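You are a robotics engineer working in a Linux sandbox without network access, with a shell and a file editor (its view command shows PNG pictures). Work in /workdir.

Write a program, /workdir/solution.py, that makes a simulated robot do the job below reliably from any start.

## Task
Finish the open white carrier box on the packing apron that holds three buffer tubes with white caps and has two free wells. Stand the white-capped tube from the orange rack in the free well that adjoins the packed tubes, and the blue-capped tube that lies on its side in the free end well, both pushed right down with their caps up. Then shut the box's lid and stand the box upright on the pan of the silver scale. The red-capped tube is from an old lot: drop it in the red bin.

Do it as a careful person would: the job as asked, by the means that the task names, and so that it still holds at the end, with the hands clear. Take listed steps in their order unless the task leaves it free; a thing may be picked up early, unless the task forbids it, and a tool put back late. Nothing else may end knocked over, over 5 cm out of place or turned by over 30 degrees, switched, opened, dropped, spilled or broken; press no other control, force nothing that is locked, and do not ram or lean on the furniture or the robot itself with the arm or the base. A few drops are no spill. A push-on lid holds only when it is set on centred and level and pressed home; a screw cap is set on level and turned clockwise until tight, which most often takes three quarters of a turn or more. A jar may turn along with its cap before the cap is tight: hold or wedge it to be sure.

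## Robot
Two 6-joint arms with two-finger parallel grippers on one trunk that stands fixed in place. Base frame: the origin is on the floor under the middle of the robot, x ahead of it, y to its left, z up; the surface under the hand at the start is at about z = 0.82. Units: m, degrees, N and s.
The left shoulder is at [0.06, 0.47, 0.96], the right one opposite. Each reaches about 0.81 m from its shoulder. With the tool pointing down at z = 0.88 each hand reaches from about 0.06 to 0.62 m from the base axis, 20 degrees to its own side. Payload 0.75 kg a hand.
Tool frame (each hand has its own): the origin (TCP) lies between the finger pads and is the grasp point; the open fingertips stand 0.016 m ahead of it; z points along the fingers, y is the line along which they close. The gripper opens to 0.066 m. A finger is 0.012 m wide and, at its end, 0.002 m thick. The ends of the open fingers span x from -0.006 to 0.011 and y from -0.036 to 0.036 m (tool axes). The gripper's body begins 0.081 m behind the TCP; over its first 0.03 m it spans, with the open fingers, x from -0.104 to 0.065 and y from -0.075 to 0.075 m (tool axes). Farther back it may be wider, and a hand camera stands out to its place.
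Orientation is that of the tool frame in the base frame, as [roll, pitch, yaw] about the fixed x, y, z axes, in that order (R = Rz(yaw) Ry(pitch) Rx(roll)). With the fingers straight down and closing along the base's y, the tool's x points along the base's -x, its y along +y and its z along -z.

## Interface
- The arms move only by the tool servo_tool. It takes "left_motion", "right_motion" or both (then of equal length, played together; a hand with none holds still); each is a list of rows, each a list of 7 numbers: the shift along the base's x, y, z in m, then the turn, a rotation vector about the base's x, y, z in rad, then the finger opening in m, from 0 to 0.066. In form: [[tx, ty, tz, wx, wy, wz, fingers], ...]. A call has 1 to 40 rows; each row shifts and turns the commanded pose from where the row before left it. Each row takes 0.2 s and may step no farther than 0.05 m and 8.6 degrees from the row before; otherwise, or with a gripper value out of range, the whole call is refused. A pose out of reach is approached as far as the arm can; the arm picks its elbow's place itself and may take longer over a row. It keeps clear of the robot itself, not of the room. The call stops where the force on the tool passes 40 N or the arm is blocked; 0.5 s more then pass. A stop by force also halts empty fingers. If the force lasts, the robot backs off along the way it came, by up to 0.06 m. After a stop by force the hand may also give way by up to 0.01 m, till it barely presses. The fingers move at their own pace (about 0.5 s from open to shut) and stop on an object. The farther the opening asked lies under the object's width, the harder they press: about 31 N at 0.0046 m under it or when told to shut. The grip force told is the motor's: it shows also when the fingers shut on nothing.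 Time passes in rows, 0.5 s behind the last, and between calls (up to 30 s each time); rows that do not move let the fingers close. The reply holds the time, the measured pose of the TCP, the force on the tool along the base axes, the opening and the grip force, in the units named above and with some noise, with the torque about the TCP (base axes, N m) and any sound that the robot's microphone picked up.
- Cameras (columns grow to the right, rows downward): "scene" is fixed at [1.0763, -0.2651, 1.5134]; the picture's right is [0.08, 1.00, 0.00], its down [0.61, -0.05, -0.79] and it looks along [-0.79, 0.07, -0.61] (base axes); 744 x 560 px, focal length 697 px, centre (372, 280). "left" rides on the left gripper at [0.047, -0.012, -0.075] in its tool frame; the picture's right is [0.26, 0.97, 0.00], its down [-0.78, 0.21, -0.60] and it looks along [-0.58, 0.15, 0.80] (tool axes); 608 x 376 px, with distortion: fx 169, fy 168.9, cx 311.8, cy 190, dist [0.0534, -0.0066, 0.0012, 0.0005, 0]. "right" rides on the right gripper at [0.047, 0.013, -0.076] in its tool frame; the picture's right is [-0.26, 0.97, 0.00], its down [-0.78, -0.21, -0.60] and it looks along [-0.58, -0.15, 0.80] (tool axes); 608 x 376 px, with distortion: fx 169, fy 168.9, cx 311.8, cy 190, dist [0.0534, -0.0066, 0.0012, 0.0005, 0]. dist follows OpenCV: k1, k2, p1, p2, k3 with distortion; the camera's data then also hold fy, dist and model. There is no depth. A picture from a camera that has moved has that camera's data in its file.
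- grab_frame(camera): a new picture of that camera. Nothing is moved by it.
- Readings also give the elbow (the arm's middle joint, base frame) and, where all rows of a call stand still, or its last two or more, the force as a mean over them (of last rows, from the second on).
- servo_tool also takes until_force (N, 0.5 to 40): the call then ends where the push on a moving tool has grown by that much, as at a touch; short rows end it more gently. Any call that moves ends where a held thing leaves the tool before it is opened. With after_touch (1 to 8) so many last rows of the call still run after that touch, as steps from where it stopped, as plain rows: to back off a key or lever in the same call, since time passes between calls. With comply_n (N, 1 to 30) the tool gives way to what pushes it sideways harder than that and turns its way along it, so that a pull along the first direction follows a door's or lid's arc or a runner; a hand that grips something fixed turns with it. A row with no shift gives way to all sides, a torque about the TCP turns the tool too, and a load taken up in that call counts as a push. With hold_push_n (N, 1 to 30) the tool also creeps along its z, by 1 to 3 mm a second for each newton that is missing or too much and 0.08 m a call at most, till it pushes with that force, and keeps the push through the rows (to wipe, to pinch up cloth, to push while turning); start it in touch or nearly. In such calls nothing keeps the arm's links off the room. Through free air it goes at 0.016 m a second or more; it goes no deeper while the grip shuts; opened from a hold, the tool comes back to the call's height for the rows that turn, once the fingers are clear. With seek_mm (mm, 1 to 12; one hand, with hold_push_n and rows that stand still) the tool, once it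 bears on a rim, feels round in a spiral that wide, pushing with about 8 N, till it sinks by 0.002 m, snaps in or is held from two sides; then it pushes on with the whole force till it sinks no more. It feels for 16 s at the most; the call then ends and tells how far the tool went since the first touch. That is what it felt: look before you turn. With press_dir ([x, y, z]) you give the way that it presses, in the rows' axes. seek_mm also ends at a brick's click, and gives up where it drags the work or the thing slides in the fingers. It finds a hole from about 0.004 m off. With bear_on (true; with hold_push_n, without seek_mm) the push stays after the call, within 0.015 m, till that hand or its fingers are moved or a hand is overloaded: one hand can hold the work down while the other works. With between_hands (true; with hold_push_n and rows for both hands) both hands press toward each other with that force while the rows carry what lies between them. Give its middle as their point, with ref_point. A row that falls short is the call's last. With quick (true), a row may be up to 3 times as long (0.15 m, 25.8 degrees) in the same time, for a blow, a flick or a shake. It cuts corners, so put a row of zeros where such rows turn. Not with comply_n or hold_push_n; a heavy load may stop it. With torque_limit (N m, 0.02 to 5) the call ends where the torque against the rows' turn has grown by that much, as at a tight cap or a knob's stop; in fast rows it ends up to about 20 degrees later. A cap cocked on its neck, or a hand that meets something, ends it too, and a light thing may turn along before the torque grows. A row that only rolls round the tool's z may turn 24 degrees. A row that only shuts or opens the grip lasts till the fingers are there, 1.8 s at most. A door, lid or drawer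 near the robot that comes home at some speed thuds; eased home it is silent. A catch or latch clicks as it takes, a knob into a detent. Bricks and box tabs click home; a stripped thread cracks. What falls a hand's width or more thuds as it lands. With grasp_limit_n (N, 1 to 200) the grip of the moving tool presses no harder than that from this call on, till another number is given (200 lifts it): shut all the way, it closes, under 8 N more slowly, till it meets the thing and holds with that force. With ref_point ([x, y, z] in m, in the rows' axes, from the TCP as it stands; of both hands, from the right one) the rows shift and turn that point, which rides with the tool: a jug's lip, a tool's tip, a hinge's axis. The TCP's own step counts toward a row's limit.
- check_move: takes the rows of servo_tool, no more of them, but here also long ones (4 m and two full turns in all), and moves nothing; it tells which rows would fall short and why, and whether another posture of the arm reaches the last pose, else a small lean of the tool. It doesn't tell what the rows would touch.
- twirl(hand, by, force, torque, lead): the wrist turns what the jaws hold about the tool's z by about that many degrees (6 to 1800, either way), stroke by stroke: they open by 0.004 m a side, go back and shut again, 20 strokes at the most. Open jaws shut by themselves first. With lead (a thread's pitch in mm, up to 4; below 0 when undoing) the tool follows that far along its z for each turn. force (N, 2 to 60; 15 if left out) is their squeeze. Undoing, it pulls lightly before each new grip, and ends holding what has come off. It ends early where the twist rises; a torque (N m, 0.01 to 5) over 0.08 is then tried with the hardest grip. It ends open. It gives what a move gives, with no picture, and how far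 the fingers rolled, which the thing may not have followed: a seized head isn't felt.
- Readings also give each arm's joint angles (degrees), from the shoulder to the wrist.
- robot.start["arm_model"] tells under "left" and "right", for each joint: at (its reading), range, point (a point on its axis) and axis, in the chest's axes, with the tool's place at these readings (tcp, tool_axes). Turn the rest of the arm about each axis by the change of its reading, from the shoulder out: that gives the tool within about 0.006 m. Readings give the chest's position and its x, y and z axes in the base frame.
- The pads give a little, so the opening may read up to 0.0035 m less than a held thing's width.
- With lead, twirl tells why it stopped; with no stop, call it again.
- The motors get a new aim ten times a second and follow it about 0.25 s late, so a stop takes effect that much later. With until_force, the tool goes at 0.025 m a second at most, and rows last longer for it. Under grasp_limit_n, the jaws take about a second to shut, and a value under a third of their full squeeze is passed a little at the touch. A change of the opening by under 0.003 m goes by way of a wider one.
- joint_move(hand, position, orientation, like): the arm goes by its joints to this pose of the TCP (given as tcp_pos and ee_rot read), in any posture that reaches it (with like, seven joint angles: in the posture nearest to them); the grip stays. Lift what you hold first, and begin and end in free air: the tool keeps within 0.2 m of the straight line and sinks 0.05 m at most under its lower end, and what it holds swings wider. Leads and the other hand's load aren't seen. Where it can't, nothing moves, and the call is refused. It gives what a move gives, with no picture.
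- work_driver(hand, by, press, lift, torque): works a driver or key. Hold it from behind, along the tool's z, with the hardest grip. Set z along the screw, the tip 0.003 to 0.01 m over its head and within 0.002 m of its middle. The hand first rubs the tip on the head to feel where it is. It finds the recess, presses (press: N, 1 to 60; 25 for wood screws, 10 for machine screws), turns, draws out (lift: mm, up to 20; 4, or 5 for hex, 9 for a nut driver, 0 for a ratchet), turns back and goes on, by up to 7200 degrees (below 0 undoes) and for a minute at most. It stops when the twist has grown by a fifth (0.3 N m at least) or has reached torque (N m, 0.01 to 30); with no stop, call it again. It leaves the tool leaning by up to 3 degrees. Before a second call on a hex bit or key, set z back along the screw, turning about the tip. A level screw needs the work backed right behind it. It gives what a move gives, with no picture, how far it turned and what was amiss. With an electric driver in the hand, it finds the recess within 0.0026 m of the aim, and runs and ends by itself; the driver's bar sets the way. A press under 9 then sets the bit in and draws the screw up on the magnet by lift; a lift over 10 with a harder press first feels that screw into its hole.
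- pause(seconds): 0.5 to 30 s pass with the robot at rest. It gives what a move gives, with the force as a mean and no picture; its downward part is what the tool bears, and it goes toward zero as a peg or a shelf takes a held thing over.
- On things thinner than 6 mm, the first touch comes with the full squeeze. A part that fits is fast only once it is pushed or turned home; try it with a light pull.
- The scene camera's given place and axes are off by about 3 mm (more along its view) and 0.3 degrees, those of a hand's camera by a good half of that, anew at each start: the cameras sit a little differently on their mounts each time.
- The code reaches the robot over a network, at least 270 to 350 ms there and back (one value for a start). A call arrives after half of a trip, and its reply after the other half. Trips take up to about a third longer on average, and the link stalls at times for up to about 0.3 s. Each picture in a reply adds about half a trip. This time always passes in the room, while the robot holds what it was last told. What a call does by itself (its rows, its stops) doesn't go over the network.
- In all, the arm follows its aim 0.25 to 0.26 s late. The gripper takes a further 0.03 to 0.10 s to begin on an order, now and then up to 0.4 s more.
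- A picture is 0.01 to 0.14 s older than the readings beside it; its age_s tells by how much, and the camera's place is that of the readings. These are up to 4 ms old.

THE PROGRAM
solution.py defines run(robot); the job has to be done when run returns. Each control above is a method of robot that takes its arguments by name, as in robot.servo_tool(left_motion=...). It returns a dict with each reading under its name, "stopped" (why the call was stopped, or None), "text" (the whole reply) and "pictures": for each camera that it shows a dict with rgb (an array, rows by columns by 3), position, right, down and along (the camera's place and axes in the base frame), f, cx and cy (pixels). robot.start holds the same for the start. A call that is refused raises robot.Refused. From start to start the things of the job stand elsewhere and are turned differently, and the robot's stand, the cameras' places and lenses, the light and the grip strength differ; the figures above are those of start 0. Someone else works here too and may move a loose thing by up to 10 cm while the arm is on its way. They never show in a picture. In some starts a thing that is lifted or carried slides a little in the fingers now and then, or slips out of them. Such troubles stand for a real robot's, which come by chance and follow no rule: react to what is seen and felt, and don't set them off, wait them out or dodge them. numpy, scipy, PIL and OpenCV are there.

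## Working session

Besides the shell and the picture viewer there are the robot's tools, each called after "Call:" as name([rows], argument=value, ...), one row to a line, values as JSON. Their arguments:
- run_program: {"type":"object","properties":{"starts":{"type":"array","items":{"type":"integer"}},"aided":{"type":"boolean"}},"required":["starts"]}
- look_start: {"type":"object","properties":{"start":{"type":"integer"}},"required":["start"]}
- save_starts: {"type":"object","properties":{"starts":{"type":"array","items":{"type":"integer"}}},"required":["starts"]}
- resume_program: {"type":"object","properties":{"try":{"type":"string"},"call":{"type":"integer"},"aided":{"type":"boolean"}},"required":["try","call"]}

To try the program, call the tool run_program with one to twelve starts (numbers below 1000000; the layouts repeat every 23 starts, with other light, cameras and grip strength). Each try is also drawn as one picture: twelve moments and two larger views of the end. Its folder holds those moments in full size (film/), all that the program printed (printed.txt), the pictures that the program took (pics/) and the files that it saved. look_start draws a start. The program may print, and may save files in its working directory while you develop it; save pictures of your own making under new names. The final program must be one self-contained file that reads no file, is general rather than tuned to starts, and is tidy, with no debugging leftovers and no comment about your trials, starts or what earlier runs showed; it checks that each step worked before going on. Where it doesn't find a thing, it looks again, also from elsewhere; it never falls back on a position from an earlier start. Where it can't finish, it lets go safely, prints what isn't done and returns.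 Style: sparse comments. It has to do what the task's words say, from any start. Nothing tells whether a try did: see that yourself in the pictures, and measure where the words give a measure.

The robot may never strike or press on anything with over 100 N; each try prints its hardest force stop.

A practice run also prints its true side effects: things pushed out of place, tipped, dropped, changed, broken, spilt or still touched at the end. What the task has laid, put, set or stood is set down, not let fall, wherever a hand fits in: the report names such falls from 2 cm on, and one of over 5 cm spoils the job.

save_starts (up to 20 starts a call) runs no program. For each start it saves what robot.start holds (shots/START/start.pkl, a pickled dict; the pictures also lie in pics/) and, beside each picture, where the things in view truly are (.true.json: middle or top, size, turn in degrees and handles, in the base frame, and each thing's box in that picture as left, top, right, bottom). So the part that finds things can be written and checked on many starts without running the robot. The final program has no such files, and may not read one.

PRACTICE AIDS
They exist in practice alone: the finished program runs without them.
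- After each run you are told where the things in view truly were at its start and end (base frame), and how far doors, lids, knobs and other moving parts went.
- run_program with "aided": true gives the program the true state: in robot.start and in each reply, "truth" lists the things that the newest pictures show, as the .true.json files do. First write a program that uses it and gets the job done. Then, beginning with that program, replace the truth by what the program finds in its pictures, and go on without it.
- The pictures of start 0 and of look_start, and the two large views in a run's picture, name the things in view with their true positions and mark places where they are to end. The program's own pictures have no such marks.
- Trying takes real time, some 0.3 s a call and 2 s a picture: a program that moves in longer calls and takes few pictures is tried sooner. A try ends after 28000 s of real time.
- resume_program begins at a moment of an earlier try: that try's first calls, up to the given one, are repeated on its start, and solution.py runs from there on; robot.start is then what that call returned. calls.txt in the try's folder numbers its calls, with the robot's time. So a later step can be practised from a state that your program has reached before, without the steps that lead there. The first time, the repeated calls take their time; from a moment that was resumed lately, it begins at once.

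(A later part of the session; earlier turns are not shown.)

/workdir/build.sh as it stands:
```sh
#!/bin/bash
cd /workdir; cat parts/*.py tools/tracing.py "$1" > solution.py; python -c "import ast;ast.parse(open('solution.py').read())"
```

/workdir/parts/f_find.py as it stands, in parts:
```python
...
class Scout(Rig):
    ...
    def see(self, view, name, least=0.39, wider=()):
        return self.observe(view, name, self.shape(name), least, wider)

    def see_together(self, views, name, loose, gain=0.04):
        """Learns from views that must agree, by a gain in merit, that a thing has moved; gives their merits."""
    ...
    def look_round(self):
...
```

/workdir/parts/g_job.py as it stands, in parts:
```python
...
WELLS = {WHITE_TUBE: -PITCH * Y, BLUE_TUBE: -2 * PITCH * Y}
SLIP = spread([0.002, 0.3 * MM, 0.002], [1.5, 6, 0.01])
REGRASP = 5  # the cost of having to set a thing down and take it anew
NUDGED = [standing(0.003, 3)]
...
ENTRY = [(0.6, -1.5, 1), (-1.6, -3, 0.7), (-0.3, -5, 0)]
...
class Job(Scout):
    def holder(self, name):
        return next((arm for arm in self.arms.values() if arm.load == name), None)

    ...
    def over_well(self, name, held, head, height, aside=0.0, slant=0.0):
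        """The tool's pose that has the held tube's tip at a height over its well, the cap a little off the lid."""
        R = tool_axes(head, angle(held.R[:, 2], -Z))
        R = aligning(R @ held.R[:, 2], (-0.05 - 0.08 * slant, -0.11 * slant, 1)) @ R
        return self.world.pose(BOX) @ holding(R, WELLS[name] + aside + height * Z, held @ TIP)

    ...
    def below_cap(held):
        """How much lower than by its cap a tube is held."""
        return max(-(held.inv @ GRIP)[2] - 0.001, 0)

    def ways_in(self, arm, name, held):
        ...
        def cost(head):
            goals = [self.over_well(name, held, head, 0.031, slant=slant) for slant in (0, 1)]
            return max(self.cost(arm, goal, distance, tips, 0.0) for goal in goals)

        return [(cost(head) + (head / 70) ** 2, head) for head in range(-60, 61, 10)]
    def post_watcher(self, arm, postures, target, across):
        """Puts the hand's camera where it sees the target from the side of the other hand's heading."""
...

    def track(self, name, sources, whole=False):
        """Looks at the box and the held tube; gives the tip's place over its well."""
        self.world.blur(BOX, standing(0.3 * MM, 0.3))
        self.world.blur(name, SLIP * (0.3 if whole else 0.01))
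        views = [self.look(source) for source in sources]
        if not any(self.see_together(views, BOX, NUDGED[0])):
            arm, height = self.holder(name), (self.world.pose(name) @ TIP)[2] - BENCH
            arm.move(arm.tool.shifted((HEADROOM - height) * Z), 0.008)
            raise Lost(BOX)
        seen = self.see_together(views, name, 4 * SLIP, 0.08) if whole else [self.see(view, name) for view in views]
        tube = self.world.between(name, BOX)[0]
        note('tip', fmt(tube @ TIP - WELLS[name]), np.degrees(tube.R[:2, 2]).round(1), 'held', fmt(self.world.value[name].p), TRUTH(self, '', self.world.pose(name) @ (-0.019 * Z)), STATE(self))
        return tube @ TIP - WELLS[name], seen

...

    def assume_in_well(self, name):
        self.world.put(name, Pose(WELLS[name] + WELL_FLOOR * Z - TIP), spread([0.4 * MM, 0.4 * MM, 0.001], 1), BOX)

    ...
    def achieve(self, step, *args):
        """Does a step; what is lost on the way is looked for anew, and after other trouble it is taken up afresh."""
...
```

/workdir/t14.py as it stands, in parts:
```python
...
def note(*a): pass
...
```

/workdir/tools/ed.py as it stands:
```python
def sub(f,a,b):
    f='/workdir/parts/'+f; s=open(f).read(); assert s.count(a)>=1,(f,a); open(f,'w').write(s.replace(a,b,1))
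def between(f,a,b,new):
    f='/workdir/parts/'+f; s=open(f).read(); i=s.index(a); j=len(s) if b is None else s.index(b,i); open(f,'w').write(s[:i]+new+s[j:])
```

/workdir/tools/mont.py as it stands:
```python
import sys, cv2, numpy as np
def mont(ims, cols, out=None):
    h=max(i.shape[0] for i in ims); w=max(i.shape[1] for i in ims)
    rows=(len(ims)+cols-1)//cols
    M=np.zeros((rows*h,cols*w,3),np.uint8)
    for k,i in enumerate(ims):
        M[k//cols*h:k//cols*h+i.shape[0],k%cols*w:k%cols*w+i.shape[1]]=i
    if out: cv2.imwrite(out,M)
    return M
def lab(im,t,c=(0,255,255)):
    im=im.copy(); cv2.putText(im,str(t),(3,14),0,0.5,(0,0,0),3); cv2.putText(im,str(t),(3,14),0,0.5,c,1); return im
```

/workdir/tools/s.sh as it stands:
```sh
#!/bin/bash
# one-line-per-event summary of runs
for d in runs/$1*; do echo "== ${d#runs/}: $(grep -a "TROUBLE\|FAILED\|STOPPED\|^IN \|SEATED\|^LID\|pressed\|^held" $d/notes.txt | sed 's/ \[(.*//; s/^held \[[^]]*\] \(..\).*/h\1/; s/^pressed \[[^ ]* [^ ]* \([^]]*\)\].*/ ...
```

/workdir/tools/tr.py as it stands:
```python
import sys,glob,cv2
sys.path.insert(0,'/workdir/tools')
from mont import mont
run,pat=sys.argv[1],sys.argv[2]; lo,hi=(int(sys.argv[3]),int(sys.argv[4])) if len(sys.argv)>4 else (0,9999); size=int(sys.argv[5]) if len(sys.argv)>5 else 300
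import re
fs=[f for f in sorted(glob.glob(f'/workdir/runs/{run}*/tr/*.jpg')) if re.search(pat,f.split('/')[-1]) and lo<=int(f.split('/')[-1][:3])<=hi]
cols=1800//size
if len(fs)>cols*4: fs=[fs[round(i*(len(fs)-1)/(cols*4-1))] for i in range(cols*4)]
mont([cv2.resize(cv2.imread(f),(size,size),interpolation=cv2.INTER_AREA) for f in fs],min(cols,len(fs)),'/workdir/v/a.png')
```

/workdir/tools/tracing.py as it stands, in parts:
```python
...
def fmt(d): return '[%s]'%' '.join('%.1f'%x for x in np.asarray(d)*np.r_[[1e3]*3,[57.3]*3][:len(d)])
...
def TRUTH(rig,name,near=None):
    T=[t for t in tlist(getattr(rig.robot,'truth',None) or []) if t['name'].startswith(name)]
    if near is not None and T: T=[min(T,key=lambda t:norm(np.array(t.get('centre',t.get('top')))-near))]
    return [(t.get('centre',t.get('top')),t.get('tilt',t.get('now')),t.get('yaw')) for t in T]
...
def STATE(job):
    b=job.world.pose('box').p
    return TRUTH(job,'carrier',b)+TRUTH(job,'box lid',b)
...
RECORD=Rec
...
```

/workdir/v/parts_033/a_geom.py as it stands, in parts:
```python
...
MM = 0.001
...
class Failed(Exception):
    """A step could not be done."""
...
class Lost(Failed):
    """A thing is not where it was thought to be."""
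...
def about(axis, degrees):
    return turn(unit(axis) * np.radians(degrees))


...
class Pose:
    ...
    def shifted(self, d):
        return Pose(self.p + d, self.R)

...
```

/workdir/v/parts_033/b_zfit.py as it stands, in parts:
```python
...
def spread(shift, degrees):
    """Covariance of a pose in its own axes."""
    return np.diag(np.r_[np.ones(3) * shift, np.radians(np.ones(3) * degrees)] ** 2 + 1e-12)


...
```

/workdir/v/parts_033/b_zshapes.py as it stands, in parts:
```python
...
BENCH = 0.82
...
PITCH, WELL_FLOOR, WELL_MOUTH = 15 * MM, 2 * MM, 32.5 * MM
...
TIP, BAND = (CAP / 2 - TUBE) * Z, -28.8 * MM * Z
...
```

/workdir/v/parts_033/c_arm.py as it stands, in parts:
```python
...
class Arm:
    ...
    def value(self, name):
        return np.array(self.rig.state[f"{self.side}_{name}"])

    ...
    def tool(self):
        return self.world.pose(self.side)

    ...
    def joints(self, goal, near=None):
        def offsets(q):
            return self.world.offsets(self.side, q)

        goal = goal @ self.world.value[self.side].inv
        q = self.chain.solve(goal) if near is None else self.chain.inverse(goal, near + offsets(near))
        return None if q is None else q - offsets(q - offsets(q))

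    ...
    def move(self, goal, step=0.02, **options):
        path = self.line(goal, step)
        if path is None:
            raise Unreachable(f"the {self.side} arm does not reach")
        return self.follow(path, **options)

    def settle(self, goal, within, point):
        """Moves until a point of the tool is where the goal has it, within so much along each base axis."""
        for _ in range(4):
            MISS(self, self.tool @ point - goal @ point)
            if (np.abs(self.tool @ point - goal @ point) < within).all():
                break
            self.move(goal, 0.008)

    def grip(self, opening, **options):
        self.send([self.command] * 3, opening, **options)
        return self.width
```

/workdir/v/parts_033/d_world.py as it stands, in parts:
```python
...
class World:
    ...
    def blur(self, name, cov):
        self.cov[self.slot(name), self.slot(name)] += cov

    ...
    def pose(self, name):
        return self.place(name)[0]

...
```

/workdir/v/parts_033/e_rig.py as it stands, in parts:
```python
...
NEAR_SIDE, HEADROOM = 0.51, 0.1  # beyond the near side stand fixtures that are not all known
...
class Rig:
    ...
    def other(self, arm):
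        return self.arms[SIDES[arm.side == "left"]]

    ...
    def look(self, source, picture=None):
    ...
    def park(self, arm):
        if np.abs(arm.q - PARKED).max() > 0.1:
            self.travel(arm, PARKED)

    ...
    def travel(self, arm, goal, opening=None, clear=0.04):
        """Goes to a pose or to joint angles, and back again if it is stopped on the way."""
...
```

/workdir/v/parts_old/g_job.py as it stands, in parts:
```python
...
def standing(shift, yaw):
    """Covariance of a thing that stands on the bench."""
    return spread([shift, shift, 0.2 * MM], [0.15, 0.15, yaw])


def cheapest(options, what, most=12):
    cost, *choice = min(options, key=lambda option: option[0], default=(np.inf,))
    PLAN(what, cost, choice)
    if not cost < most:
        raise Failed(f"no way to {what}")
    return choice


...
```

View /workdir/v/a.png

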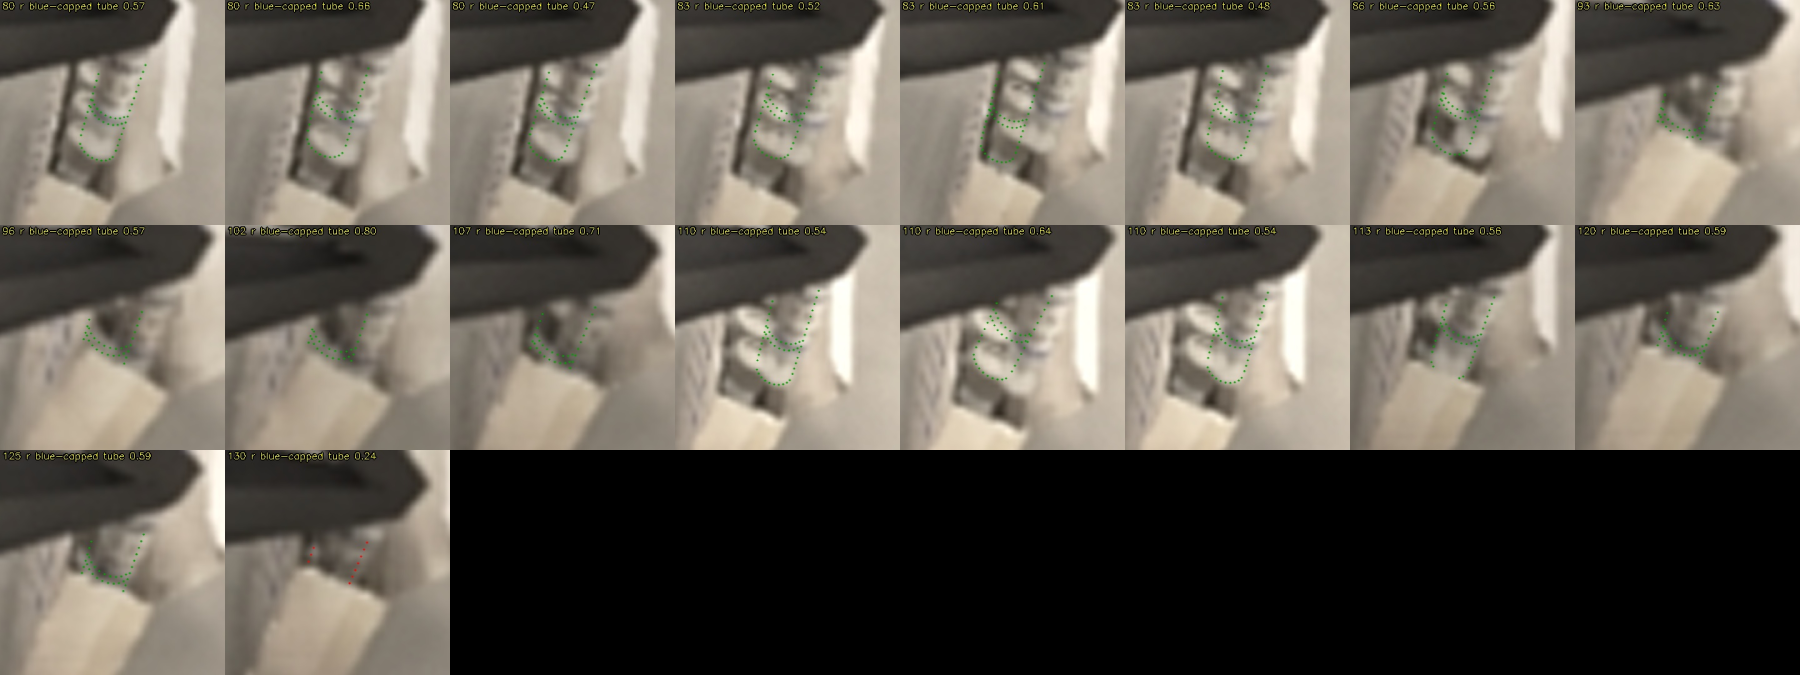

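```bash
cd /workdir && python - <<'EOF'
import sys; sys.path.insert(0,'tools')
from ed import *
sub('g_job.py','''SLIP = spread(''','''BESIDE = -0.025 * X  # from its well to where a held tube shows clear of the packed caps
SLIP = spread(''')
sub('g_job.py','''            goals = [self.over_well(name, held, head, 0.031, slant=slant) for slant in (0, 1)]
            return max(self.cost(arm, goal, distance, tips, 0.0) for goal in goals)
''','''            places = (0.031, 0 * Z, 0), (0.031, 0 * Z, 1), (0.062, BESIDE, 1)
            return max(self.cost(arm, self.over_well(name, held, head, *place), distance, tips, 0) for place in places)
''')
between('g_job.py','    def track(','    def assume_in_well(','''    def track(self, name, sources, slip=0.01):
        """Looks at the box and the held tube; gives the tip's place over its well, and which views show the tube."""
        self.world.blur(BOX, standing(0.3 * MM, 0.3))
        self.world.blur(name, slip * SLIP)
        views = [self.look(source) for source in sources]
        if not any(self.see_together(views, BOX, NUDGED[0])):
            arm, height = self.holder(name), (self.world.pose(name) @ TIP)[2] - BENCH
            arm.move(arm.tool.shifted((HEADROOM - height) * Z), 0.008)
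            raise Lost(BOX)
        seen = self.see_together(views, name, 4 * SLIP, 0.08) if slip > 0.1 else [self.see(v, name) for v in views]
        tube = self.world.between(name, BOX)[0]
        note('tip', fmt(tube @ TIP - WELLS[name]), np.degrees(tube.R[:2, 2]).round(1), 'held', fmt(self.world.value[name].p), TRUTH(self, '', self.world.pose(name) @ (-0.019 * Z)), STATE(self))
        return tube @ TIP - WELLS[name], seen

    def insert(self, arm, name):
        head, = cheapest(self.ways_in(arm, name, self.world.value[name]), f"put the {name} in", 20)
        watcher, diagonal = self.other(arm), (X + Y) * MM

        def at(height, aside=0 * Z, slant=1.0):
            return self.over_well(name, self.world.value[name], head, height, aside, slant)

        self.park(watcher)
        self.travel(arm, at(0.09, BESIDE), clear=0.025)
        self.track(name, [arm.side])
        arm.move(at(0.068, BESIDE), 0.008)
        self.track(name, [arm.side])
        box, sources = self.world.pose(BOX), [arm.side, "scene"]
        with suppress(Unreachable):
            postures = [q for q in (arm.q, arm.joints(at(0.062)), arm.joints(at(0.024, slant=0))) if q is not None]
            self.post_watcher(watcher, postures, box @ (WELLS[name] + 0.052 * Z), box.yaw + head)
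            sources = [watcher.side, arm.side]
        for attempt in range(12):
            offset = about(Z, 137 * attempt - 49) @ X * 0.5 * MM * np.sqrt(max(attempt - 1, 0))
            aim = offset + ENTRY[0][0] * diagonal
            arm.move(at(0.062, BESIDE), 0.008)
            seen = self.track(name, sources, 0.3)[1]
            if not (seen[0] or (any(seen) and attempt > 1)):
                continue
            for height in (0.06, 0.046):
                arm.move(at(height, aim), 0.006)
                self.track(name, sources, 0.02)
            arm.move(at(0.041, aim), 0.005)
            for _ in range(3):
                arm.settle(at(WELL_MOUTH + 0.0045, aim), np.array([0.4, 0.4, 1.2]) * MM, self.world.value[name] @ TIP)
                if np.abs(self.track(name, sources)[0] - aim)[:2].max() < 0.55 * MM:
                    break
            for aside, height, slant in ENTRY:
                arm.move(at(WELL_MOUTH + height * MM, offset + aside * diagonal, slant), 0.0015, free=False)
            if self.track(name, sources)[0][2] < WELL_MOUTH - 0.0015:
                arm.move(at(0.019 + self.below_cap(self.world.value[name]), slant=0), 0.003)
                if (self.world.between(name, BOX)[0] @ TIP)[2] < WELL_MOUTH - 0.004:
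                    break
            arm.move(at(0.062), 0.008)
        else:
            raise Failed(f"the {name} does not go into its well")
        note('IN after', attempt + 1)
        arm.grip(0.0165)
        self.assume_in_well(name)
        arm.move(arm.tool.shifted(0.03 * Z - 0.025 * about(Z, box.yaw + head) @ X), 0.008)

''')
EOF
cat > exp_pack.py <<'EOF'
def run(robot):
    job=Job(RECORD(robot)); job.look_round()
    job.achieve(job.pack,WHITE_TUBE); note('STEP stand the blue'); job.achieve(job.pack,BLUE_TUBE)
EOF
./build.sh exp_pack.py; awk 'length>120' parts/g_job.py | grep -v "note(" 
```

```text
(no output)
```

Call:
run_program(starts=[135,181,227,120,108,103], aided=true)

```text
start 135: the program ran to its end; ended at 307 s after 102 calls; force stops 0; side effects: none; picture: runs/036_start135/film.png
truly, at the start (base frame, m): packed small tube middle [0.636, 0.138, 0.846], turned -90.0 degrees; fourth well of the carrier box in dial pocket 3 top [0.4, 0.315, 0.822], turned -90.0 degrees; loose small tube middle [0.433, 0.177, 0.826], turned 0.0 degrees; last well of the carrier box in dial pocket 3 top [0.4, 0.3, 0.822], turned -90.0 degrees; box lid middle [0.417, 0.33, 0.883], turned to 120.0 degrees (shut 0.0, open 115.0); carrier box middle [0.4, 0.33, 0.845], turned -90.0 degrees; check scale pan top [0.368, 0.07, 0.838], turned -90.0 degrees; red-capped old-lot tube middle [0.53, -0.081, 0.83], turned -101.0 degrees; reject bin middle [0.303, -0.179, 0.855], turned 35.0 degrees; print button middle [0.513, -0.315, 0.9], slid to -0.0 (shut 0.0, open 0.004); label printer plug middle [0.602, -0.477, 0.872], turned -90.0 degrees; label printer cord middle [0.546, -0.422, 0.831]; shipping carton left flap middle [0.462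, -0.719, 0.904], turned to 7.0 degrees (shut -90.0, open 60.0); printer lid middle [0.591, -0.285, 0.902], turned to -0.0 degrees (shut 0.0, open 105.0); packed small tube middle [0.4, 0.36, 0.845], turned -90.0 degrees; label printer middle [0.551, -0.285, 0.857], turned -90.0 degrees
truly, at the end (base frame, m): packed small tube middle [0.401, 0.313, 0.845], turned -71.0 degrees; fourth well of the carrier box in dial pocket 3 top [0.401, 0.313, 0.822], turned -90.0 degrees; loose small tube middle [0.401, 0.299, 0.845], turned 36.0 degrees; last well of the carrier box in dial pocket 3 top [0.401, 0.298, 0.822], turned -90.0 degrees; box lid middle [0.418, 0.328, 0.883], turned to 120.1 degrees (shut 0.0, open 115.0); carrier box middle [0.401, 0.328, 0.845], turned -90.0 degrees; check scale pan top [0.368, 0.07, 0.838], turned -90.0 degrees; red-capped old-lot tube middle [0.53, -0.081, 0.83], turned -101.0 degrees; reject bin middle [0.303, -0.179, 0.855], turned 35.0 degrees; packed small tube middle [0.401, 0.328, 0.845], turned -16.0 degrees; packed small tube middle [0.401, 0.343, 0.845], turned -53.0 degrees; packed small tube middle [0.401, 0.359, 0.845], turned -90.0 degrees; box lid middle [0.567, 0.25, 0.889], turned to 120.0 degrees (shut 0.0, open 115.0); carrier box middle [0.55, 0.25, 0.851], turned -90.0 degrees; check scale middle [0.35, 0.07, 0.829], turned -90.0 degrees; hex key middle [0.7, 0.41, 0.822], turned -100.0 degrees
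truly, parts that move: box lid turns from 0 (shut) to 115 (open) degrees: 120 at the start, 120 to 120.1 on the way, 120.1 at the end; print button slides from 0 (shut) to 4 (open) mm: -0 at the start, -0 to -0 on the way, -0 at the end; shipping carton left flap turns from -90 (shut) to 60 (open) degrees: 7 at the start, 7 to 7 on the way, 7 at the end; printer lid turns from 0 (shut) to 105 (open) degrees: -0 at the start, -0 to -0 on the way, -0 at the end; box lid turns from 0 (shut) to 115 (open) degrees: 120 at the start, 120 to 120 on the way, 120 at the end; box lid turns from 0 (shut) to 115 (open) degrees: 120 at the start, 120 to 120 on the way, 120 at the end; check scale tare button slides from 0 (shut) to 2 (open) mm: -0 at the start, -0 to -0 on the way, -0 at the end; top drawer slides from 0 (shut) to 340 (open) mm: 0 at the start, 0 to 0 on the way, 0 at the end

start 181: the program ran to its end; ended at 327 s after 112 calls; force stops 0; side effects: none; picture: runs/036_start181/film.png
truly, at the start (base frame, m): packed small tube middle [0.636, 0.138, 0.846], turned -90.0 degrees; fourth well of the carrier box in dial pocket 3 top [0.4, 0.315, 0.822], turned -90.0 degrees; loose small tube middle [0.433, 0.177, 0.826], turned 0.0 degrees; last well of the carrier box in dial pocket 3 top [0.4, 0.3, 0.822], turned -90.0 degrees; box lid middle [0.417, 0.33, 0.883], turned to 120.0 degrees (shut 0.0, open 115.0); carrier box middle [0.4, 0.33, 0.845], turned -90.0 degrees; check scale pan top [0.368, 0.07, 0.838], turned -90.0 degrees; red-capped old-lot tube middle [0.53, -0.081, 0.83], turned -101.0 degrees; reject bin middle [0.303, -0.179, 0.855], turned 35.0 degrees; packed small tube middle [0.4, 0.36, 0.845], turned -90.0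 degrees; packed small tube middle [0.4, 0.345, 0.845], turned -53.0 degrees; packed small tube middle [0.4, 0.33, 0.845], turned -16.0 degrees; print button middle [0.513, -0.315, 0.9], slid to -0.0 (shut 0.0, open 0.004); label printer plug middle [0.602, -0.477, 0.872], turned -90.0 degrees; label printer cord middle [0.546, -0.422, 0.831]; box lid middle [0.567, 0.25, 0.889], turned to 120.0 degrees (shut 0.0, open 115.0)
truly, at the end (base frame, m): packed small tube middle [0.401, 0.315, 0.845], turned -76.0 degrees; fourth well of the carrier box in dial pocket 3 top [0.399, 0.314, 0.822], turned -91.0 degrees; loose small tube middle [0.4, 0.3, 0.845], turned -105.0 degrees; last well of the carrier box in dial pocket 3 top [0.399, 0.299, 0.822], turned -91.0 degrees; box lid middle [0.417, 0.329, 0.883], turned to 120.1 degrees (shut 0.0, open 115.0); carrier box middle [0.4, 0.329, 0.845], turned -91.0 degrees; check scale pan top [0.368, 0.07, 0.838], turned -90.0 degrees; red-capped old-lot tube middle [0.53, -0.081, 0.83], turned -101.0 degrees; reject bin middle [0.303, -0.179, 0.855], turned 35.0 degrees; packed small tube middle [0.4, 0.329, 0.845], turned -17.0 degrees; packed small tube middle [0.4, 0.344, 0.845], turned -54.0 degrees; packed small tube middle [0.4, 0.36, 0.845], turned -91.0 degrees; box lid middle [0.567, 0.25, 0.889], turned to 120.0 degrees (shut 0.0, open 115.0); carrier box middle [0.55, 0.25, 0.851], turned -90.0 degrees; check scale middle [0.35, 0.07, 0.829], turned -90.0 degrees; top drawer middle [0.342, 0.39, 0.655], slid to 0.0 (shut 0.0, open 0.34)
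truly, parts that move: box lid turns from 0 (shut) to 115 (open) degrees: 120 at the start, 120 to 120 on the way, 120 at the end; print button slides from 0 (shut) to 4 (open) mm: -0 at the start, -0 to -0 on the way, -0 at the end; box lid turns from 0 (shut) to 115 (open) degrees: 120 at the start, 120 to 120 on the way, 120 at the end; check button slides from 0 (shut) to 4 (open) mm: -0 at the start, -0 to -0 on the way, -0 at the end; check scale tare button slides from 0 (shut) to 2 (open) mm: -0 at the start, -0 to -0 on the way, -0 at the end; top drawer slides from 0 (shut) to 340 (open) mm: 0 at the start, 0 to 0 on the way, 0 at the end; box lid turns from 0 (shut) to 115 (open) degrees: 120 at the start, 120 to 120 on the way, 120 at the end; box lid turns from 0 (shut) to 115 (open) degrees: 120 at the start, 120 to 120 on the way, 120 at the end

start 227: the program ran to its end; ended at 341 s after 121 calls; force stops 0; side effects: none; picture: runs/036_start227/film.png
truly, at the start (base frame, m): packed small tube middle [0.636, 0.138, 0.846], turned -90.0 degrees; fourth well of the carrier box in dial pocket 3 top [0.4, 0.315, 0.822], turned -90.0 degrees; loose small tube middle [0.433, 0.177, 0.826], turned 0.0 degrees; last well of the carrier box in dial pocket 3 top [0.4, 0.3, 0.822], turned -90.0 degrees; box lid middle [0.417, 0.33, 0.883], turned to 120.0 degrees (shut 0.0, open 115.0); carrier box middle [0.4, 0.33, 0.845], turned -90.0 degrees; check scale pan top [0.368, 0.07, 0.838], turned -90.0 degrees; red-capped old-lot tube middle [0.53, -0.081, 0.83], turned -101.0 degrees; reject bin middle [0.303, -0.179, 0.855], turned 35.0 degrees; packed small tube middle [0.4, 0.36, 0.845], turned -90.0 degrees; packed small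 tube middle [0.4, 0.345, 0.845], turned -53.0 degrees; packed small tube middle [0.4, 0.33, 0.845], turned -16.0 degrees; check scale tare button middle [0.292, 0.025, 0.839], slid to -0.0 (shut 0.0, open 0.002); check scale middle [0.35, 0.07, 0.829], turned -90.0 degrees; box lid middle [0.567, 0.25, 0.889], turned to 120.0 degrees (shut 0.0, open 115.0); carrier box middle [0.55, 0.25, 0.851], turned -90.0 degrees
truly, at the end (base frame, m): packed small tube middle [0.403, 0.315, 0.845], turned -77.0 degrees; fourth well of the carrier box in dial pocket 3 top [0.402, 0.315, 0.822], turned -89.0 degrees; loose small tube middle [0.402, 0.3, 0.845], turned 39.0 degrees; last well of the carrier box in dial pocket 3 top [0.402, 0.3, 0.822], turned -89.0 degrees; box lid middle [0.419, 0.33, 0.883], turned to 120.2 degrees (shut 0.0, open 115.0); carrier box middle [0.402, 0.33, 0.845], turned -89.0 degrees; check scale pan top [0.368, 0.07, 0.838], turned -90.0 degrees; red-capped old-lot tube middle [0.53, -0.081, 0.83], turned -101.0 degrees; reject bin middle [0.303, -0.179, 0.855], turned 35.0 degrees; packed small tube middle [0.402, 0.33, 0.845], turned -15.0 degrees; packed small tube middle [0.401, 0.345, 0.845], turned -52.0 degrees; packed small tube middle [0.401, 0.36, 0.845], turned -89.0 degrees; box lid middle [0.567, 0.25, 0.889], turned to 120.0 degrees (shut 0.0, open 115.0); carrier box middle [0.55, 0.25, 0.851], turned -90.0 degrees; check scale middle [0.35, 0.07, 0.829], turned -90.0 degrees; top drawer middle [0.342, 0.39, 0.655], slid to 0.0 (shut 0.0, open 0.34)
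truly, parts that move: box lid turns from 0 (shut) to 115 (open) degrees: 120 at the start, 120 to 120 on the way, 120 at the end; check scale tare button slides from 0 (shut) to 2 (open) mm: -0 at the start, -0 to -0 on the way, -0 at the end; box lid turns from 0 (shut) to 115 (open) degrees: 120 at the start, 120 to 120 on the way, 120 at the end; box lid turns from 0 (shut) to 115 (open) degrees: 120 at the start, 120 to 120.1 on the way, 120.1 at the end; print button slides from 0 (shut) to 4 (open) mm: -0 at the start, -0 to -0 on the way, -0 at the end; shipping carton front flap turns from -90 (shut) to 60 (open) degrees: 6 at the start, 6 to 6 on the way, 6 at the end; top drawer slides from 0 (shut) to 340 (open) mm: 0 at the start, 0 to 0 on the way, 0 at the end; box lid turns from 0 (shut) to 115 (open) degrees: 120 at the start, 120 to 120.2 on the way, 120.2 at the end

start 120: the program ran to its end; ended at 315 s after 101 calls; force stops 0; side effects: none; picture: runs/036_start120/film.png
truly, at the start (base frame, m): packed small tube middle [0.636, -0.062, 0.846], turned -90.0 degrees; fourth well of the carrier box in dial pocket 3 top [0.4, 0.115, 0.822], turned -90.0 degrees; loose small tube middle [0.433, -0.023, 0.826], turned 0.0 degrees; last well of the carrier box in dial pocket 3 top [0.4, 0.1, 0.822], turned -90.0 degrees; box lid middle [0.417, 0.13, 0.883], turned to 120.0 degrees (shut 0.0, open 115.0); carrier box middle [0.4, 0.13, 0.845], turned -90.0 degrees; check scale pan top [0.368, -0.13, 0.838], turned -90.0 degrees; red-capped old-lot tube middle [0.53, -0.281, 0.83], turned -101.0 degrees; reject bin middle [0.274, -0.382, 0.855], turned 9.0 degrees; packed small tube middle [0.4, 0.13, 0.845], turned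 -16.0 degrees; packed small tube middle [0.4, 0.145, 0.845], turned -53.0 degrees; packed small tube middle [0.4, 0.16, 0.845], turned -90.0 degrees; check scale tare button middle [0.292, -0.175, 0.839], slid to -0.0 (shut 0.0, open 0.002); check scale middle [0.35, -0.13, 0.829], turned -90.0 degrees; box lid middle [0.567, 0.05, 0.889], turned to 120.0 degrees (shut 0.0, open 115.0); carrier box middle [0.55, 0.05, 0.851], turned -90.0 degrees
truly, at the end (base frame, m): packed small tube middle [0.4, 0.112, 0.845], turned -107.0 degrees; fourth well of the carrier box in dial pocket 3 top [0.399, 0.113, 0.822], turned -91.0 degrees; loose small tube middle [0.399, 0.097, 0.845], turned 33.0 degrees; last well of the carrier box in dial pocket 3 top [0.398, 0.098, 0.822], turned -91.0 degrees; box lid middle [0.416, 0.127, 0.883], turned to 120.1 degrees (shut 0.0, open 115.0); carrier box middle [0.399, 0.128, 0.845], turned -91.0 degrees; check scale pan top [0.368, -0.13, 0.838], turned -90.0 degrees; red-capped old-lot tube middle [0.53, -0.281, 0.83], turned -101.0 degrees; reject bin middle [0.274, -0.382, 0.855], turned 9.0 degrees; packed small tube middle [0.399, 0.128, 0.845], turned -17.0 degrees; packed small tube middle [0.399, 0.143, 0.845], turned -54.0 degrees; packed small tube middle [0.4, 0.158, 0.845], turned -91.0 degrees; box lid middle [0.567, 0.05, 0.889], turned to 120.0 degrees (shut 0.0, open 115.0); carrier box middle [0.55, 0.05, 0.851], turned -90.0 degrees; check scale middle [0.35, -0.13, 0.829], turned -90.0 degrees; hex key middle [0.7, 0.21, 0.822], turned -100.0 degrees
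truly, parts that move: box lid turns from 0 (shut) to 115 (open) degrees: 120 at the start, 120 to 120 on the way, 120 at the end; check scale tare button slides from 0 (shut) to 2 (open) mm: -0 at the start, -0 to -0 on the way, -0 at the end; box lid turns from 0 (shut) to 115 (open) degrees: 120 at the start, 120 to 120 on the way, 120 at the end; check button slides from 0 (shut) to 4 (open) mm: -0 at the start, -0 to -0 on the way, -0 at the end; top drawer slides from 0 (shut) to 340 (open) mm: 0 at the start, 0 to 0 on the way, 0 at the end; print button slides from 0 (shut) to 4 (open) mm: -0 at the start, -0 to -0 on the way, -0 at the end; box lid turns from 0 (shut) to 115 (open) degrees: 120 at the start, 120 to 120.1 on the way, 120.1 at the end; reset button slides from 0 (shut) to 4 (open) mm: -0 at the start, -0 to -0 on the way, -0 at the end

start 108: the program ran to its end; ended at 329 s after 105 calls; force stops 0; side effects: none; picture: runs/036_start108/film.png
truly, at the start (base frame, m): packed small tube middle [0.636, -0.062, 0.846], turned -90.0 degrees; fourth well of the carrier box in dial pocket 3 top [0.4, 0.115, 0.822], turned -90.0 degrees; loose small tube middle [0.433, -0.023, 0.826], turned 0.0 degrees; last well of the carrier box in dial pocket 3 top [0.4, 0.1, 0.822], turned -90.0 degrees; box lid middle [0.417, 0.13, 0.883], turned to 120.0 degrees (shut 0.0, open 115.0); carrier box middle [0.4, 0.13, 0.845], turned -90.0 degrees; check scale pan top [0.368, -0.13, 0.838], turned -90.0 degrees; red-capped old-lot tube middle [0.53, -0.281, 0.83], turned -101.0 degrees; reject bin middle [0.336, -0.302, 0.855], turned -151.0 degrees; check scale tare button middle [0.292, -0.175, 0.839], slid to -0.0 (shut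 0.0, open 0.002); check scale middle [0.35, -0.13, 0.829], turned -90.0 degrees; packed small tube middle [0.4, 0.13, 0.845], turned -16.0 degrees; packed small tube middle [0.4, 0.145, 0.845], turned -53.0 degrees; packed small tube middle [0.4, 0.16, 0.845], turned -90.0 degrees; box lid middle [0.567, 0.05, 0.889], turned to 120.0 degrees (shut 0.0, open 115.0); carrier box middle [0.55, 0.05, 0.851], turned -90.0 degrees
truly, at the end (base frame, m): packed small tube middle [0.401, 0.109, 0.845], turned -104.0 degrees; fourth well of the carrier box in dial pocket 3 top [0.401, 0.11, 0.822], turned -89.0 degrees; loose small tube middle [0.401, 0.095, 0.845], turned 36.0 degrees; last well of the carrier box in dial pocket 3 top [0.401, 0.095, 0.822], turned -89.0 degrees; box lid middle [0.417, 0.125, 0.883], turned to 120.2 degrees (shut 0.0, open 115.0); carrier box middle [0.4, 0.125, 0.845], turned -89.0 degrees; check scale pan top [0.368, -0.13, 0.838], turned -90.0 degrees; red-capped old-lot tube middle [0.53, -0.281, 0.83], turned -101.0 degrees; reject bin middle [0.336, -0.302, 0.855], turned -151.0 degrees; packed small tube middle [0.4, 0.125, 0.845], turned -15.0 degrees; packed small tube middle [0.4, 0.14, 0.845], turned -52.0 degrees; packed small tube middle [0.4, 0.156, 0.845], turned -89.0 degrees; box lid middle [0.567, 0.05, 0.889], turned to 120.0 degrees (shut 0.0, open 115.0); carrier box middle [0.55, 0.05, 0.851], turned -90.0 degrees; check scale middle [0.35, -0.13, 0.829], turned -90.0 degrees; hex key middle [0.7, 0.21, 0.822], turned -100.0 degrees
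truly, parts that move: box lid turns from 0 (shut) to 115 (open) degrees: 120 at the start, 120 to 120 on the way, 120 at the end; check scale tare button slides from 0 (shut) to 2 (open) mm: -0 at the start, -0 to -0 on the way, -0 at the end; box lid turns from 0 (shut) to 115 (open) degrees: 120 at the start, 120 to 120 on the way, 120 at the end; box lid turns from 0 (shut) to 115 (open) degrees: 120 at the start, 120 to 120.2 on the way, 120.2 at the end; print button slides from 0 (shut) to 4 (open) mm: -0 at the start, -0 to -0 on the way, -0 at the end; index button slides from 0 (shut) to 4 (open) mm: -0 at the start, -0 to -0 on the way, -0 at the end; check button slides from 0 (shut) to 4 (open) mm: -0 at the start, -0 to -0 on the way, -0 at the end; reset button slides from 0 (shut) to 4 (open) mm: -0 at the start, -0 to -0 on the way, -0 at the end

start 103: the program ran to its end; ended at 404 s after 125 calls; force stops 0; side effects: none; picture: runs/036_start103/film.png
truly, at the start (base frame, m): packed small tube middle [0.636, -0.062, 0.846], turned -90.0 degrees; fourth well of the carrier box in dial pocket 3 top [0.4, 0.115, 0.822], turned -90.0 degrees; loose small tube middle [0.433, -0.023, 0.826], turned 0.0 degrees; last well of the carrier box in dial pocket 3 top [0.4, 0.1, 0.822], turned -90.0 degrees; box lid middle [0.417, 0.13, 0.883], turned to 120.0 degrees (shut 0.0, open 115.0); carrier box middle [0.4, 0.13, 0.845], turned -90.0 degrees; check scale pan top [0.368, -0.13, 0.838], turned -90.0 degrees; red-capped old-lot tube middle [0.53, -0.281, 0.83], turned -101.0 degrees; reject bin middle [0.363, -0.379, 0.855], turned -75.0 degrees; check scale tare button middle [0.292, -0.175, 0.839], slid to -0.0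 (shut 0.0, open 0.002); check scale middle [0.35, -0.13, 0.829], turned -90.0 degrees; packed small tube middle [0.4, 0.13, 0.845], turned -16.0 degrees; packed small tube middle [0.4, 0.145, 0.845], turned -53.0 degrees; packed small tube middle [0.4, 0.16, 0.845], turned -90.0 degrees; box lid middle [0.567, 0.05, 0.889], turned to 120.0 degrees (shut 0.0, open 115.0); carrier box middle [0.55, 0.05, 0.851], turned -90.0 degrees
truly, at the end (base frame, m): packed small tube middle [0.4, 0.112, 0.845], turned -101.0 degrees; fourth well of the carrier box in dial pocket 3 top [0.4, 0.112, 0.822], turned -90.0 degrees; loose small tube middle [0.401, 0.098, 0.845], turned -7.0 degrees; last well of the carrier box in dial pocket 3 top [0.4, 0.097, 0.822], turned -90.0 degrees; box lid middle [0.417, 0.127, 0.883], turned to 120.1 degrees (shut 0.0, open 115.0); carrier box middle [0.4, 0.127, 0.845], turned -90.0 degrees; check scale pan top [0.368, -0.13, 0.838], turned -90.0 degrees; red-capped old-lot tube middle [0.53, -0.281, 0.83], turned -101.0 degrees; reject bin middle [0.363, -0.379, 0.855], turned -75.0 degrees; packed small tube middle [0.4, 0.127, 0.845], turned -16.0 degrees; packed small tube middle [0.4, 0.143, 0.845], turned -53.0 degrees; packed small tube middle [0.4, 0.158, 0.845], turned -90.0 degrees; box lid middle [0.567, 0.05, 0.889], turned to 120.0 degrees (shut 0.0, open 115.0); carrier box middle [0.55, 0.05, 0.851], turned -90.0 degrees; check scale middle [0.35, -0.13, 0.829], turned -90.0 degrees; top drawer middle [0.342, 0.19, 0.655], slid to 0.0 (shut 0.0, open 0.34)
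truly, parts that move: box lid turns from 0 (shut) to 115 (open) degrees: 120 at the start, 120 to 120 on the way, 120 at the end; check scale tare button slides from 0 (shut) to 2 (open) mm: -0 at the start, -0 to -0 on the way, -0 at the end; box lid turns from 0 (shut) to 115 (open) degrees: 120 at the start, 120 to 120 on the way, 120 at the end; box lid turns from 0 (shut) to 115 (open) degrees: 120 at the start, 120 to 120.1 on the way, 120.1 at the end; print button slides from 0 (shut) to 4 (open) mm: -0 at the start, -0 to -0 on the way, -0 at the end; index button slides from 0 (shut) to 4 (open) mm: -0 at the start, -0 to -0 on the way, -0 at the end; check button slides from 0 (shut) to 4 (open) mm: -0 at the start, -0 to -0 on the way, -0 at the end; reset button slides from 0 (shut) to 4 (open) mm: -0 at the start, -0 to -0 on the way, -0 at the end
```

```bash
cd /workdir; tools/s.sh 036; for d in runs/036_start{135,181,227,120}; do echo "== $d"; awk '/PLAN watch/{w=1; print} /^IN after/{w=0; print} w' $d/notes.txt | grep -a "together [bw][lh]\|^tip\|^IN after\|see .* [bw][lh]" | sed 's/ \[(.*//' | awk '/see/{split($5,a,"/"); m=m" "a[2]; next} /together/{m=m" T"; next} /^tip/{print $2,$3,$4,"h",$(NF),m; m=""; next} {print}'; done; python tools/tr.py 036_start227 'r_blue|r_white' 0 130 200
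```

```text
== 036_start103: h57;in1;S0.76 tint 0.04 proud 0.3;TROUBLE Lost('the blue-capped tube is not where it was') 75;h64;in1;S0.62 tint 0.45 proud 0.2
== 036_start108: h54;in1;S0.79 tint 0.04 proud -0.1;h76;in1;S0.44 tint 0.35 proud -1.4
== 036_start120: h55;in1;S0.84 tint 0.03 proud 0.8;h75;in1;S0.53 tint 0.42 proud 0.7
== 036_start135: h37;in1;S0.86 tint 0.04 proud 0.3;h74;in1;S0.50 tint 0.46 proud 0.8
== 036_start181: h36;in1;S0.86 tint 0.00 proud 0.8;h73;in1;S0.54 tint 0.50 proud 1.2
== 036_start227: h37;in1;S0.78 tint -0.00 proud 0.7;h74;in2;S0.49 tint 0.41 proud 0.6
== runs/036_start135
[-25.3 0.6 62.8] h 10.4]  0.57 0.81 0.61 0.82 0.82 0.60 T
[-0.4 0.8 59.6] h 10.5]  0.65 0.81
[0.6 0.0 45.0] h 10.5]  0.69 0.93
[1.5 -0.3 40.2] h 10.4]  0.70 0.89
[0.8 0.3 38.3] h 10.4]  0.69 0.84
[-0.3 0.3 29.4] h 10.3]  0.83 0.74
IN after 1
[-24.7 0.1 61.4] h 13.6]  0.76 0.77 0.77 0.77 0.83 0.72 T
[0.0 -0.2 59.5] h 13.5]  0.64 0.84
[1.4 0.1 46.3] h 13.4]  0.69 0.82
[0.5 0.6 37.0] h 13.4]  0.63 0.67
[-0.1 -0.3 28.6] h 13.3]  0.55 0.56
IN after 1
== runs/036_start181
[-27.1 0.8 62.1] h 8.0]  0.62 0.77 0.64 0.80 0.80 0.62 T
[-0.5 1.2 58.7] h 7.9]  0.70 0.83
[0.4 -1.3 47.4] h 7.9]  0.75 0.90
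[1.2 0.1 39.6] h 7.8]  0.78 0.85
[-1.5 0.8 35.3] h 7.8]  0.75 0.61
[0.3 2.0 36.4] h 7.8]  0.79 0.72
[0.7 0.6 30.0] h 7.7]  0.79 0.63
IN after 1
[-26.7 -0.5 64.1] h 12.4]  0.56 0.83 0.39 0.50 0.88 0.53 T
[-1.1 1.7 59.7] h 12.4]  0.61 0.87
[1.0 0.3 45.8] h 12.4]  0.65 0.90
[1.0 0.3 36.4] h 12.3]  0.92 0.57
[-0.2 -0.2 29.8] h 12.4]  0.54 0.64
IN after 1
== runs/036_start227
[-25.6 1.2 61.5] h 9.6]  0.58 0.83 0.59 0.82 0.84 0.59 T
[0.5 1.3 59.1] h 9.7]  0.65 0.92
[1.7 0.0 46.3] h 9.5]  0.73 0.88
[0.3 1.5 36.1] h 9.5]  0.82 0.66
[0.5 0.4 37.6] h 9.4]  0.77 0.69
[0.5 -0.7 29.7] h 9.4]  0.73 0.64
IN after 1
[-24.1 1.3 59.6] h 14.6]  0.61 0.73 0.70 0.79 0.70 0.23 T
[1.2 0.2 59.1] h 14.6]  0.59 0.70
[1.1 0.7 44.3] h 14.6]  0.64 0.67
[0.7 0.5 36.5] h 14.6]  0.70 0.59
[1.0 -1.5 33.4] h 14.6]  0.56 0.58
[-24.6 -1.1 63.4] h 14.5]  0.72 0.79 0.73 0.80 0.80 0.71 T
[0.2 0.6 60.0] h 14.5]  0.56 0.75
[0.1 1.2 45.4] h 14.5]  0.62 0.74
[0.8 0.9 36.6] h 14.6]  0.62 0.58
[-0.2 -0.4 29.0] h 14.6]  0.75 0.58
IN after 2
== runs/036_start120
[-26.5 0.0 61.7] h 8.2]  0.88 0.75 0.92 0.75 0.77 0.90 T
[1.1 1.7 59.5] h 8.1]  0.95 0.69
[0.5 2.1 47.1] h 8.0]  0.90 0.76
[0.4 0.2 35.9] h 7.9]  0.85 0.56
[0.7 0.1 24.5] h 7.8]  0.66 0.58
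IN after 1
[-25.4 -2.2 61.5] h 9.7]  0.74 0.76 0.77 0.77 0.84 0.76 T
[1.1 -0.6 59.6] h 9.7]  0.60 0.69
[0.7 -0.2 45.8] h 10.0]  0.72 0.65
[0.5 0.8 38.2] h 10.3]  0.69 0.56
[0.3 0.6 27.9] h 10.3]  0.65 0.37
IN after 1
```

View /workdir/v/a.png

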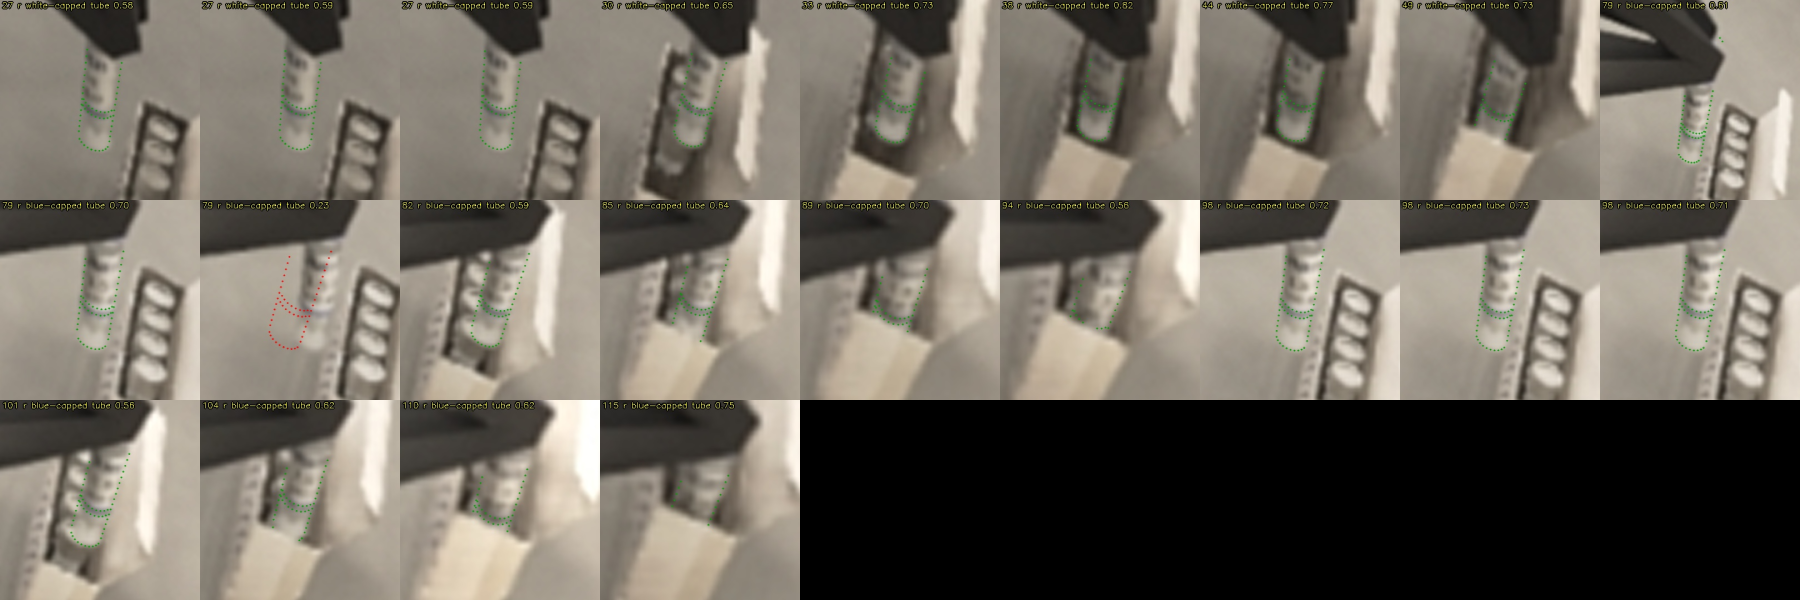

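```bash
cd /workdir && cp -r parts v/parts_036 && cat > exp_bump.py <<'EOF'
# fault injection, development only: the first descent of the blue tube goes 8 mm too far toward the lid
_bump=[True,False]
_over=Job.over_well; _track=Job.track; _mislaid=Job.mislaid
def over_well(self,name,held,head,height,aside=0.0,slant=0.0):
    live=name==BLUE_TUBE and _bump[0] and self.holder(name) and sys._getframe(1).f_code.co_name=='at'
    if live and height<0.061: aside=aside+0.008*X; _bump[1]=True
    elif live and _bump[1]: _bump[0]=False
    return _over(self,name,held,head,height,aside,slant)
def mislaid(self,name):
    if _bump[1]: _bump[0]=False
    _mislaid(self,name)
Job.over_well=over_well; Job.mislaid=mislaid
EOF
./build.sh exp_bump.py
```

```text
(no output)
```

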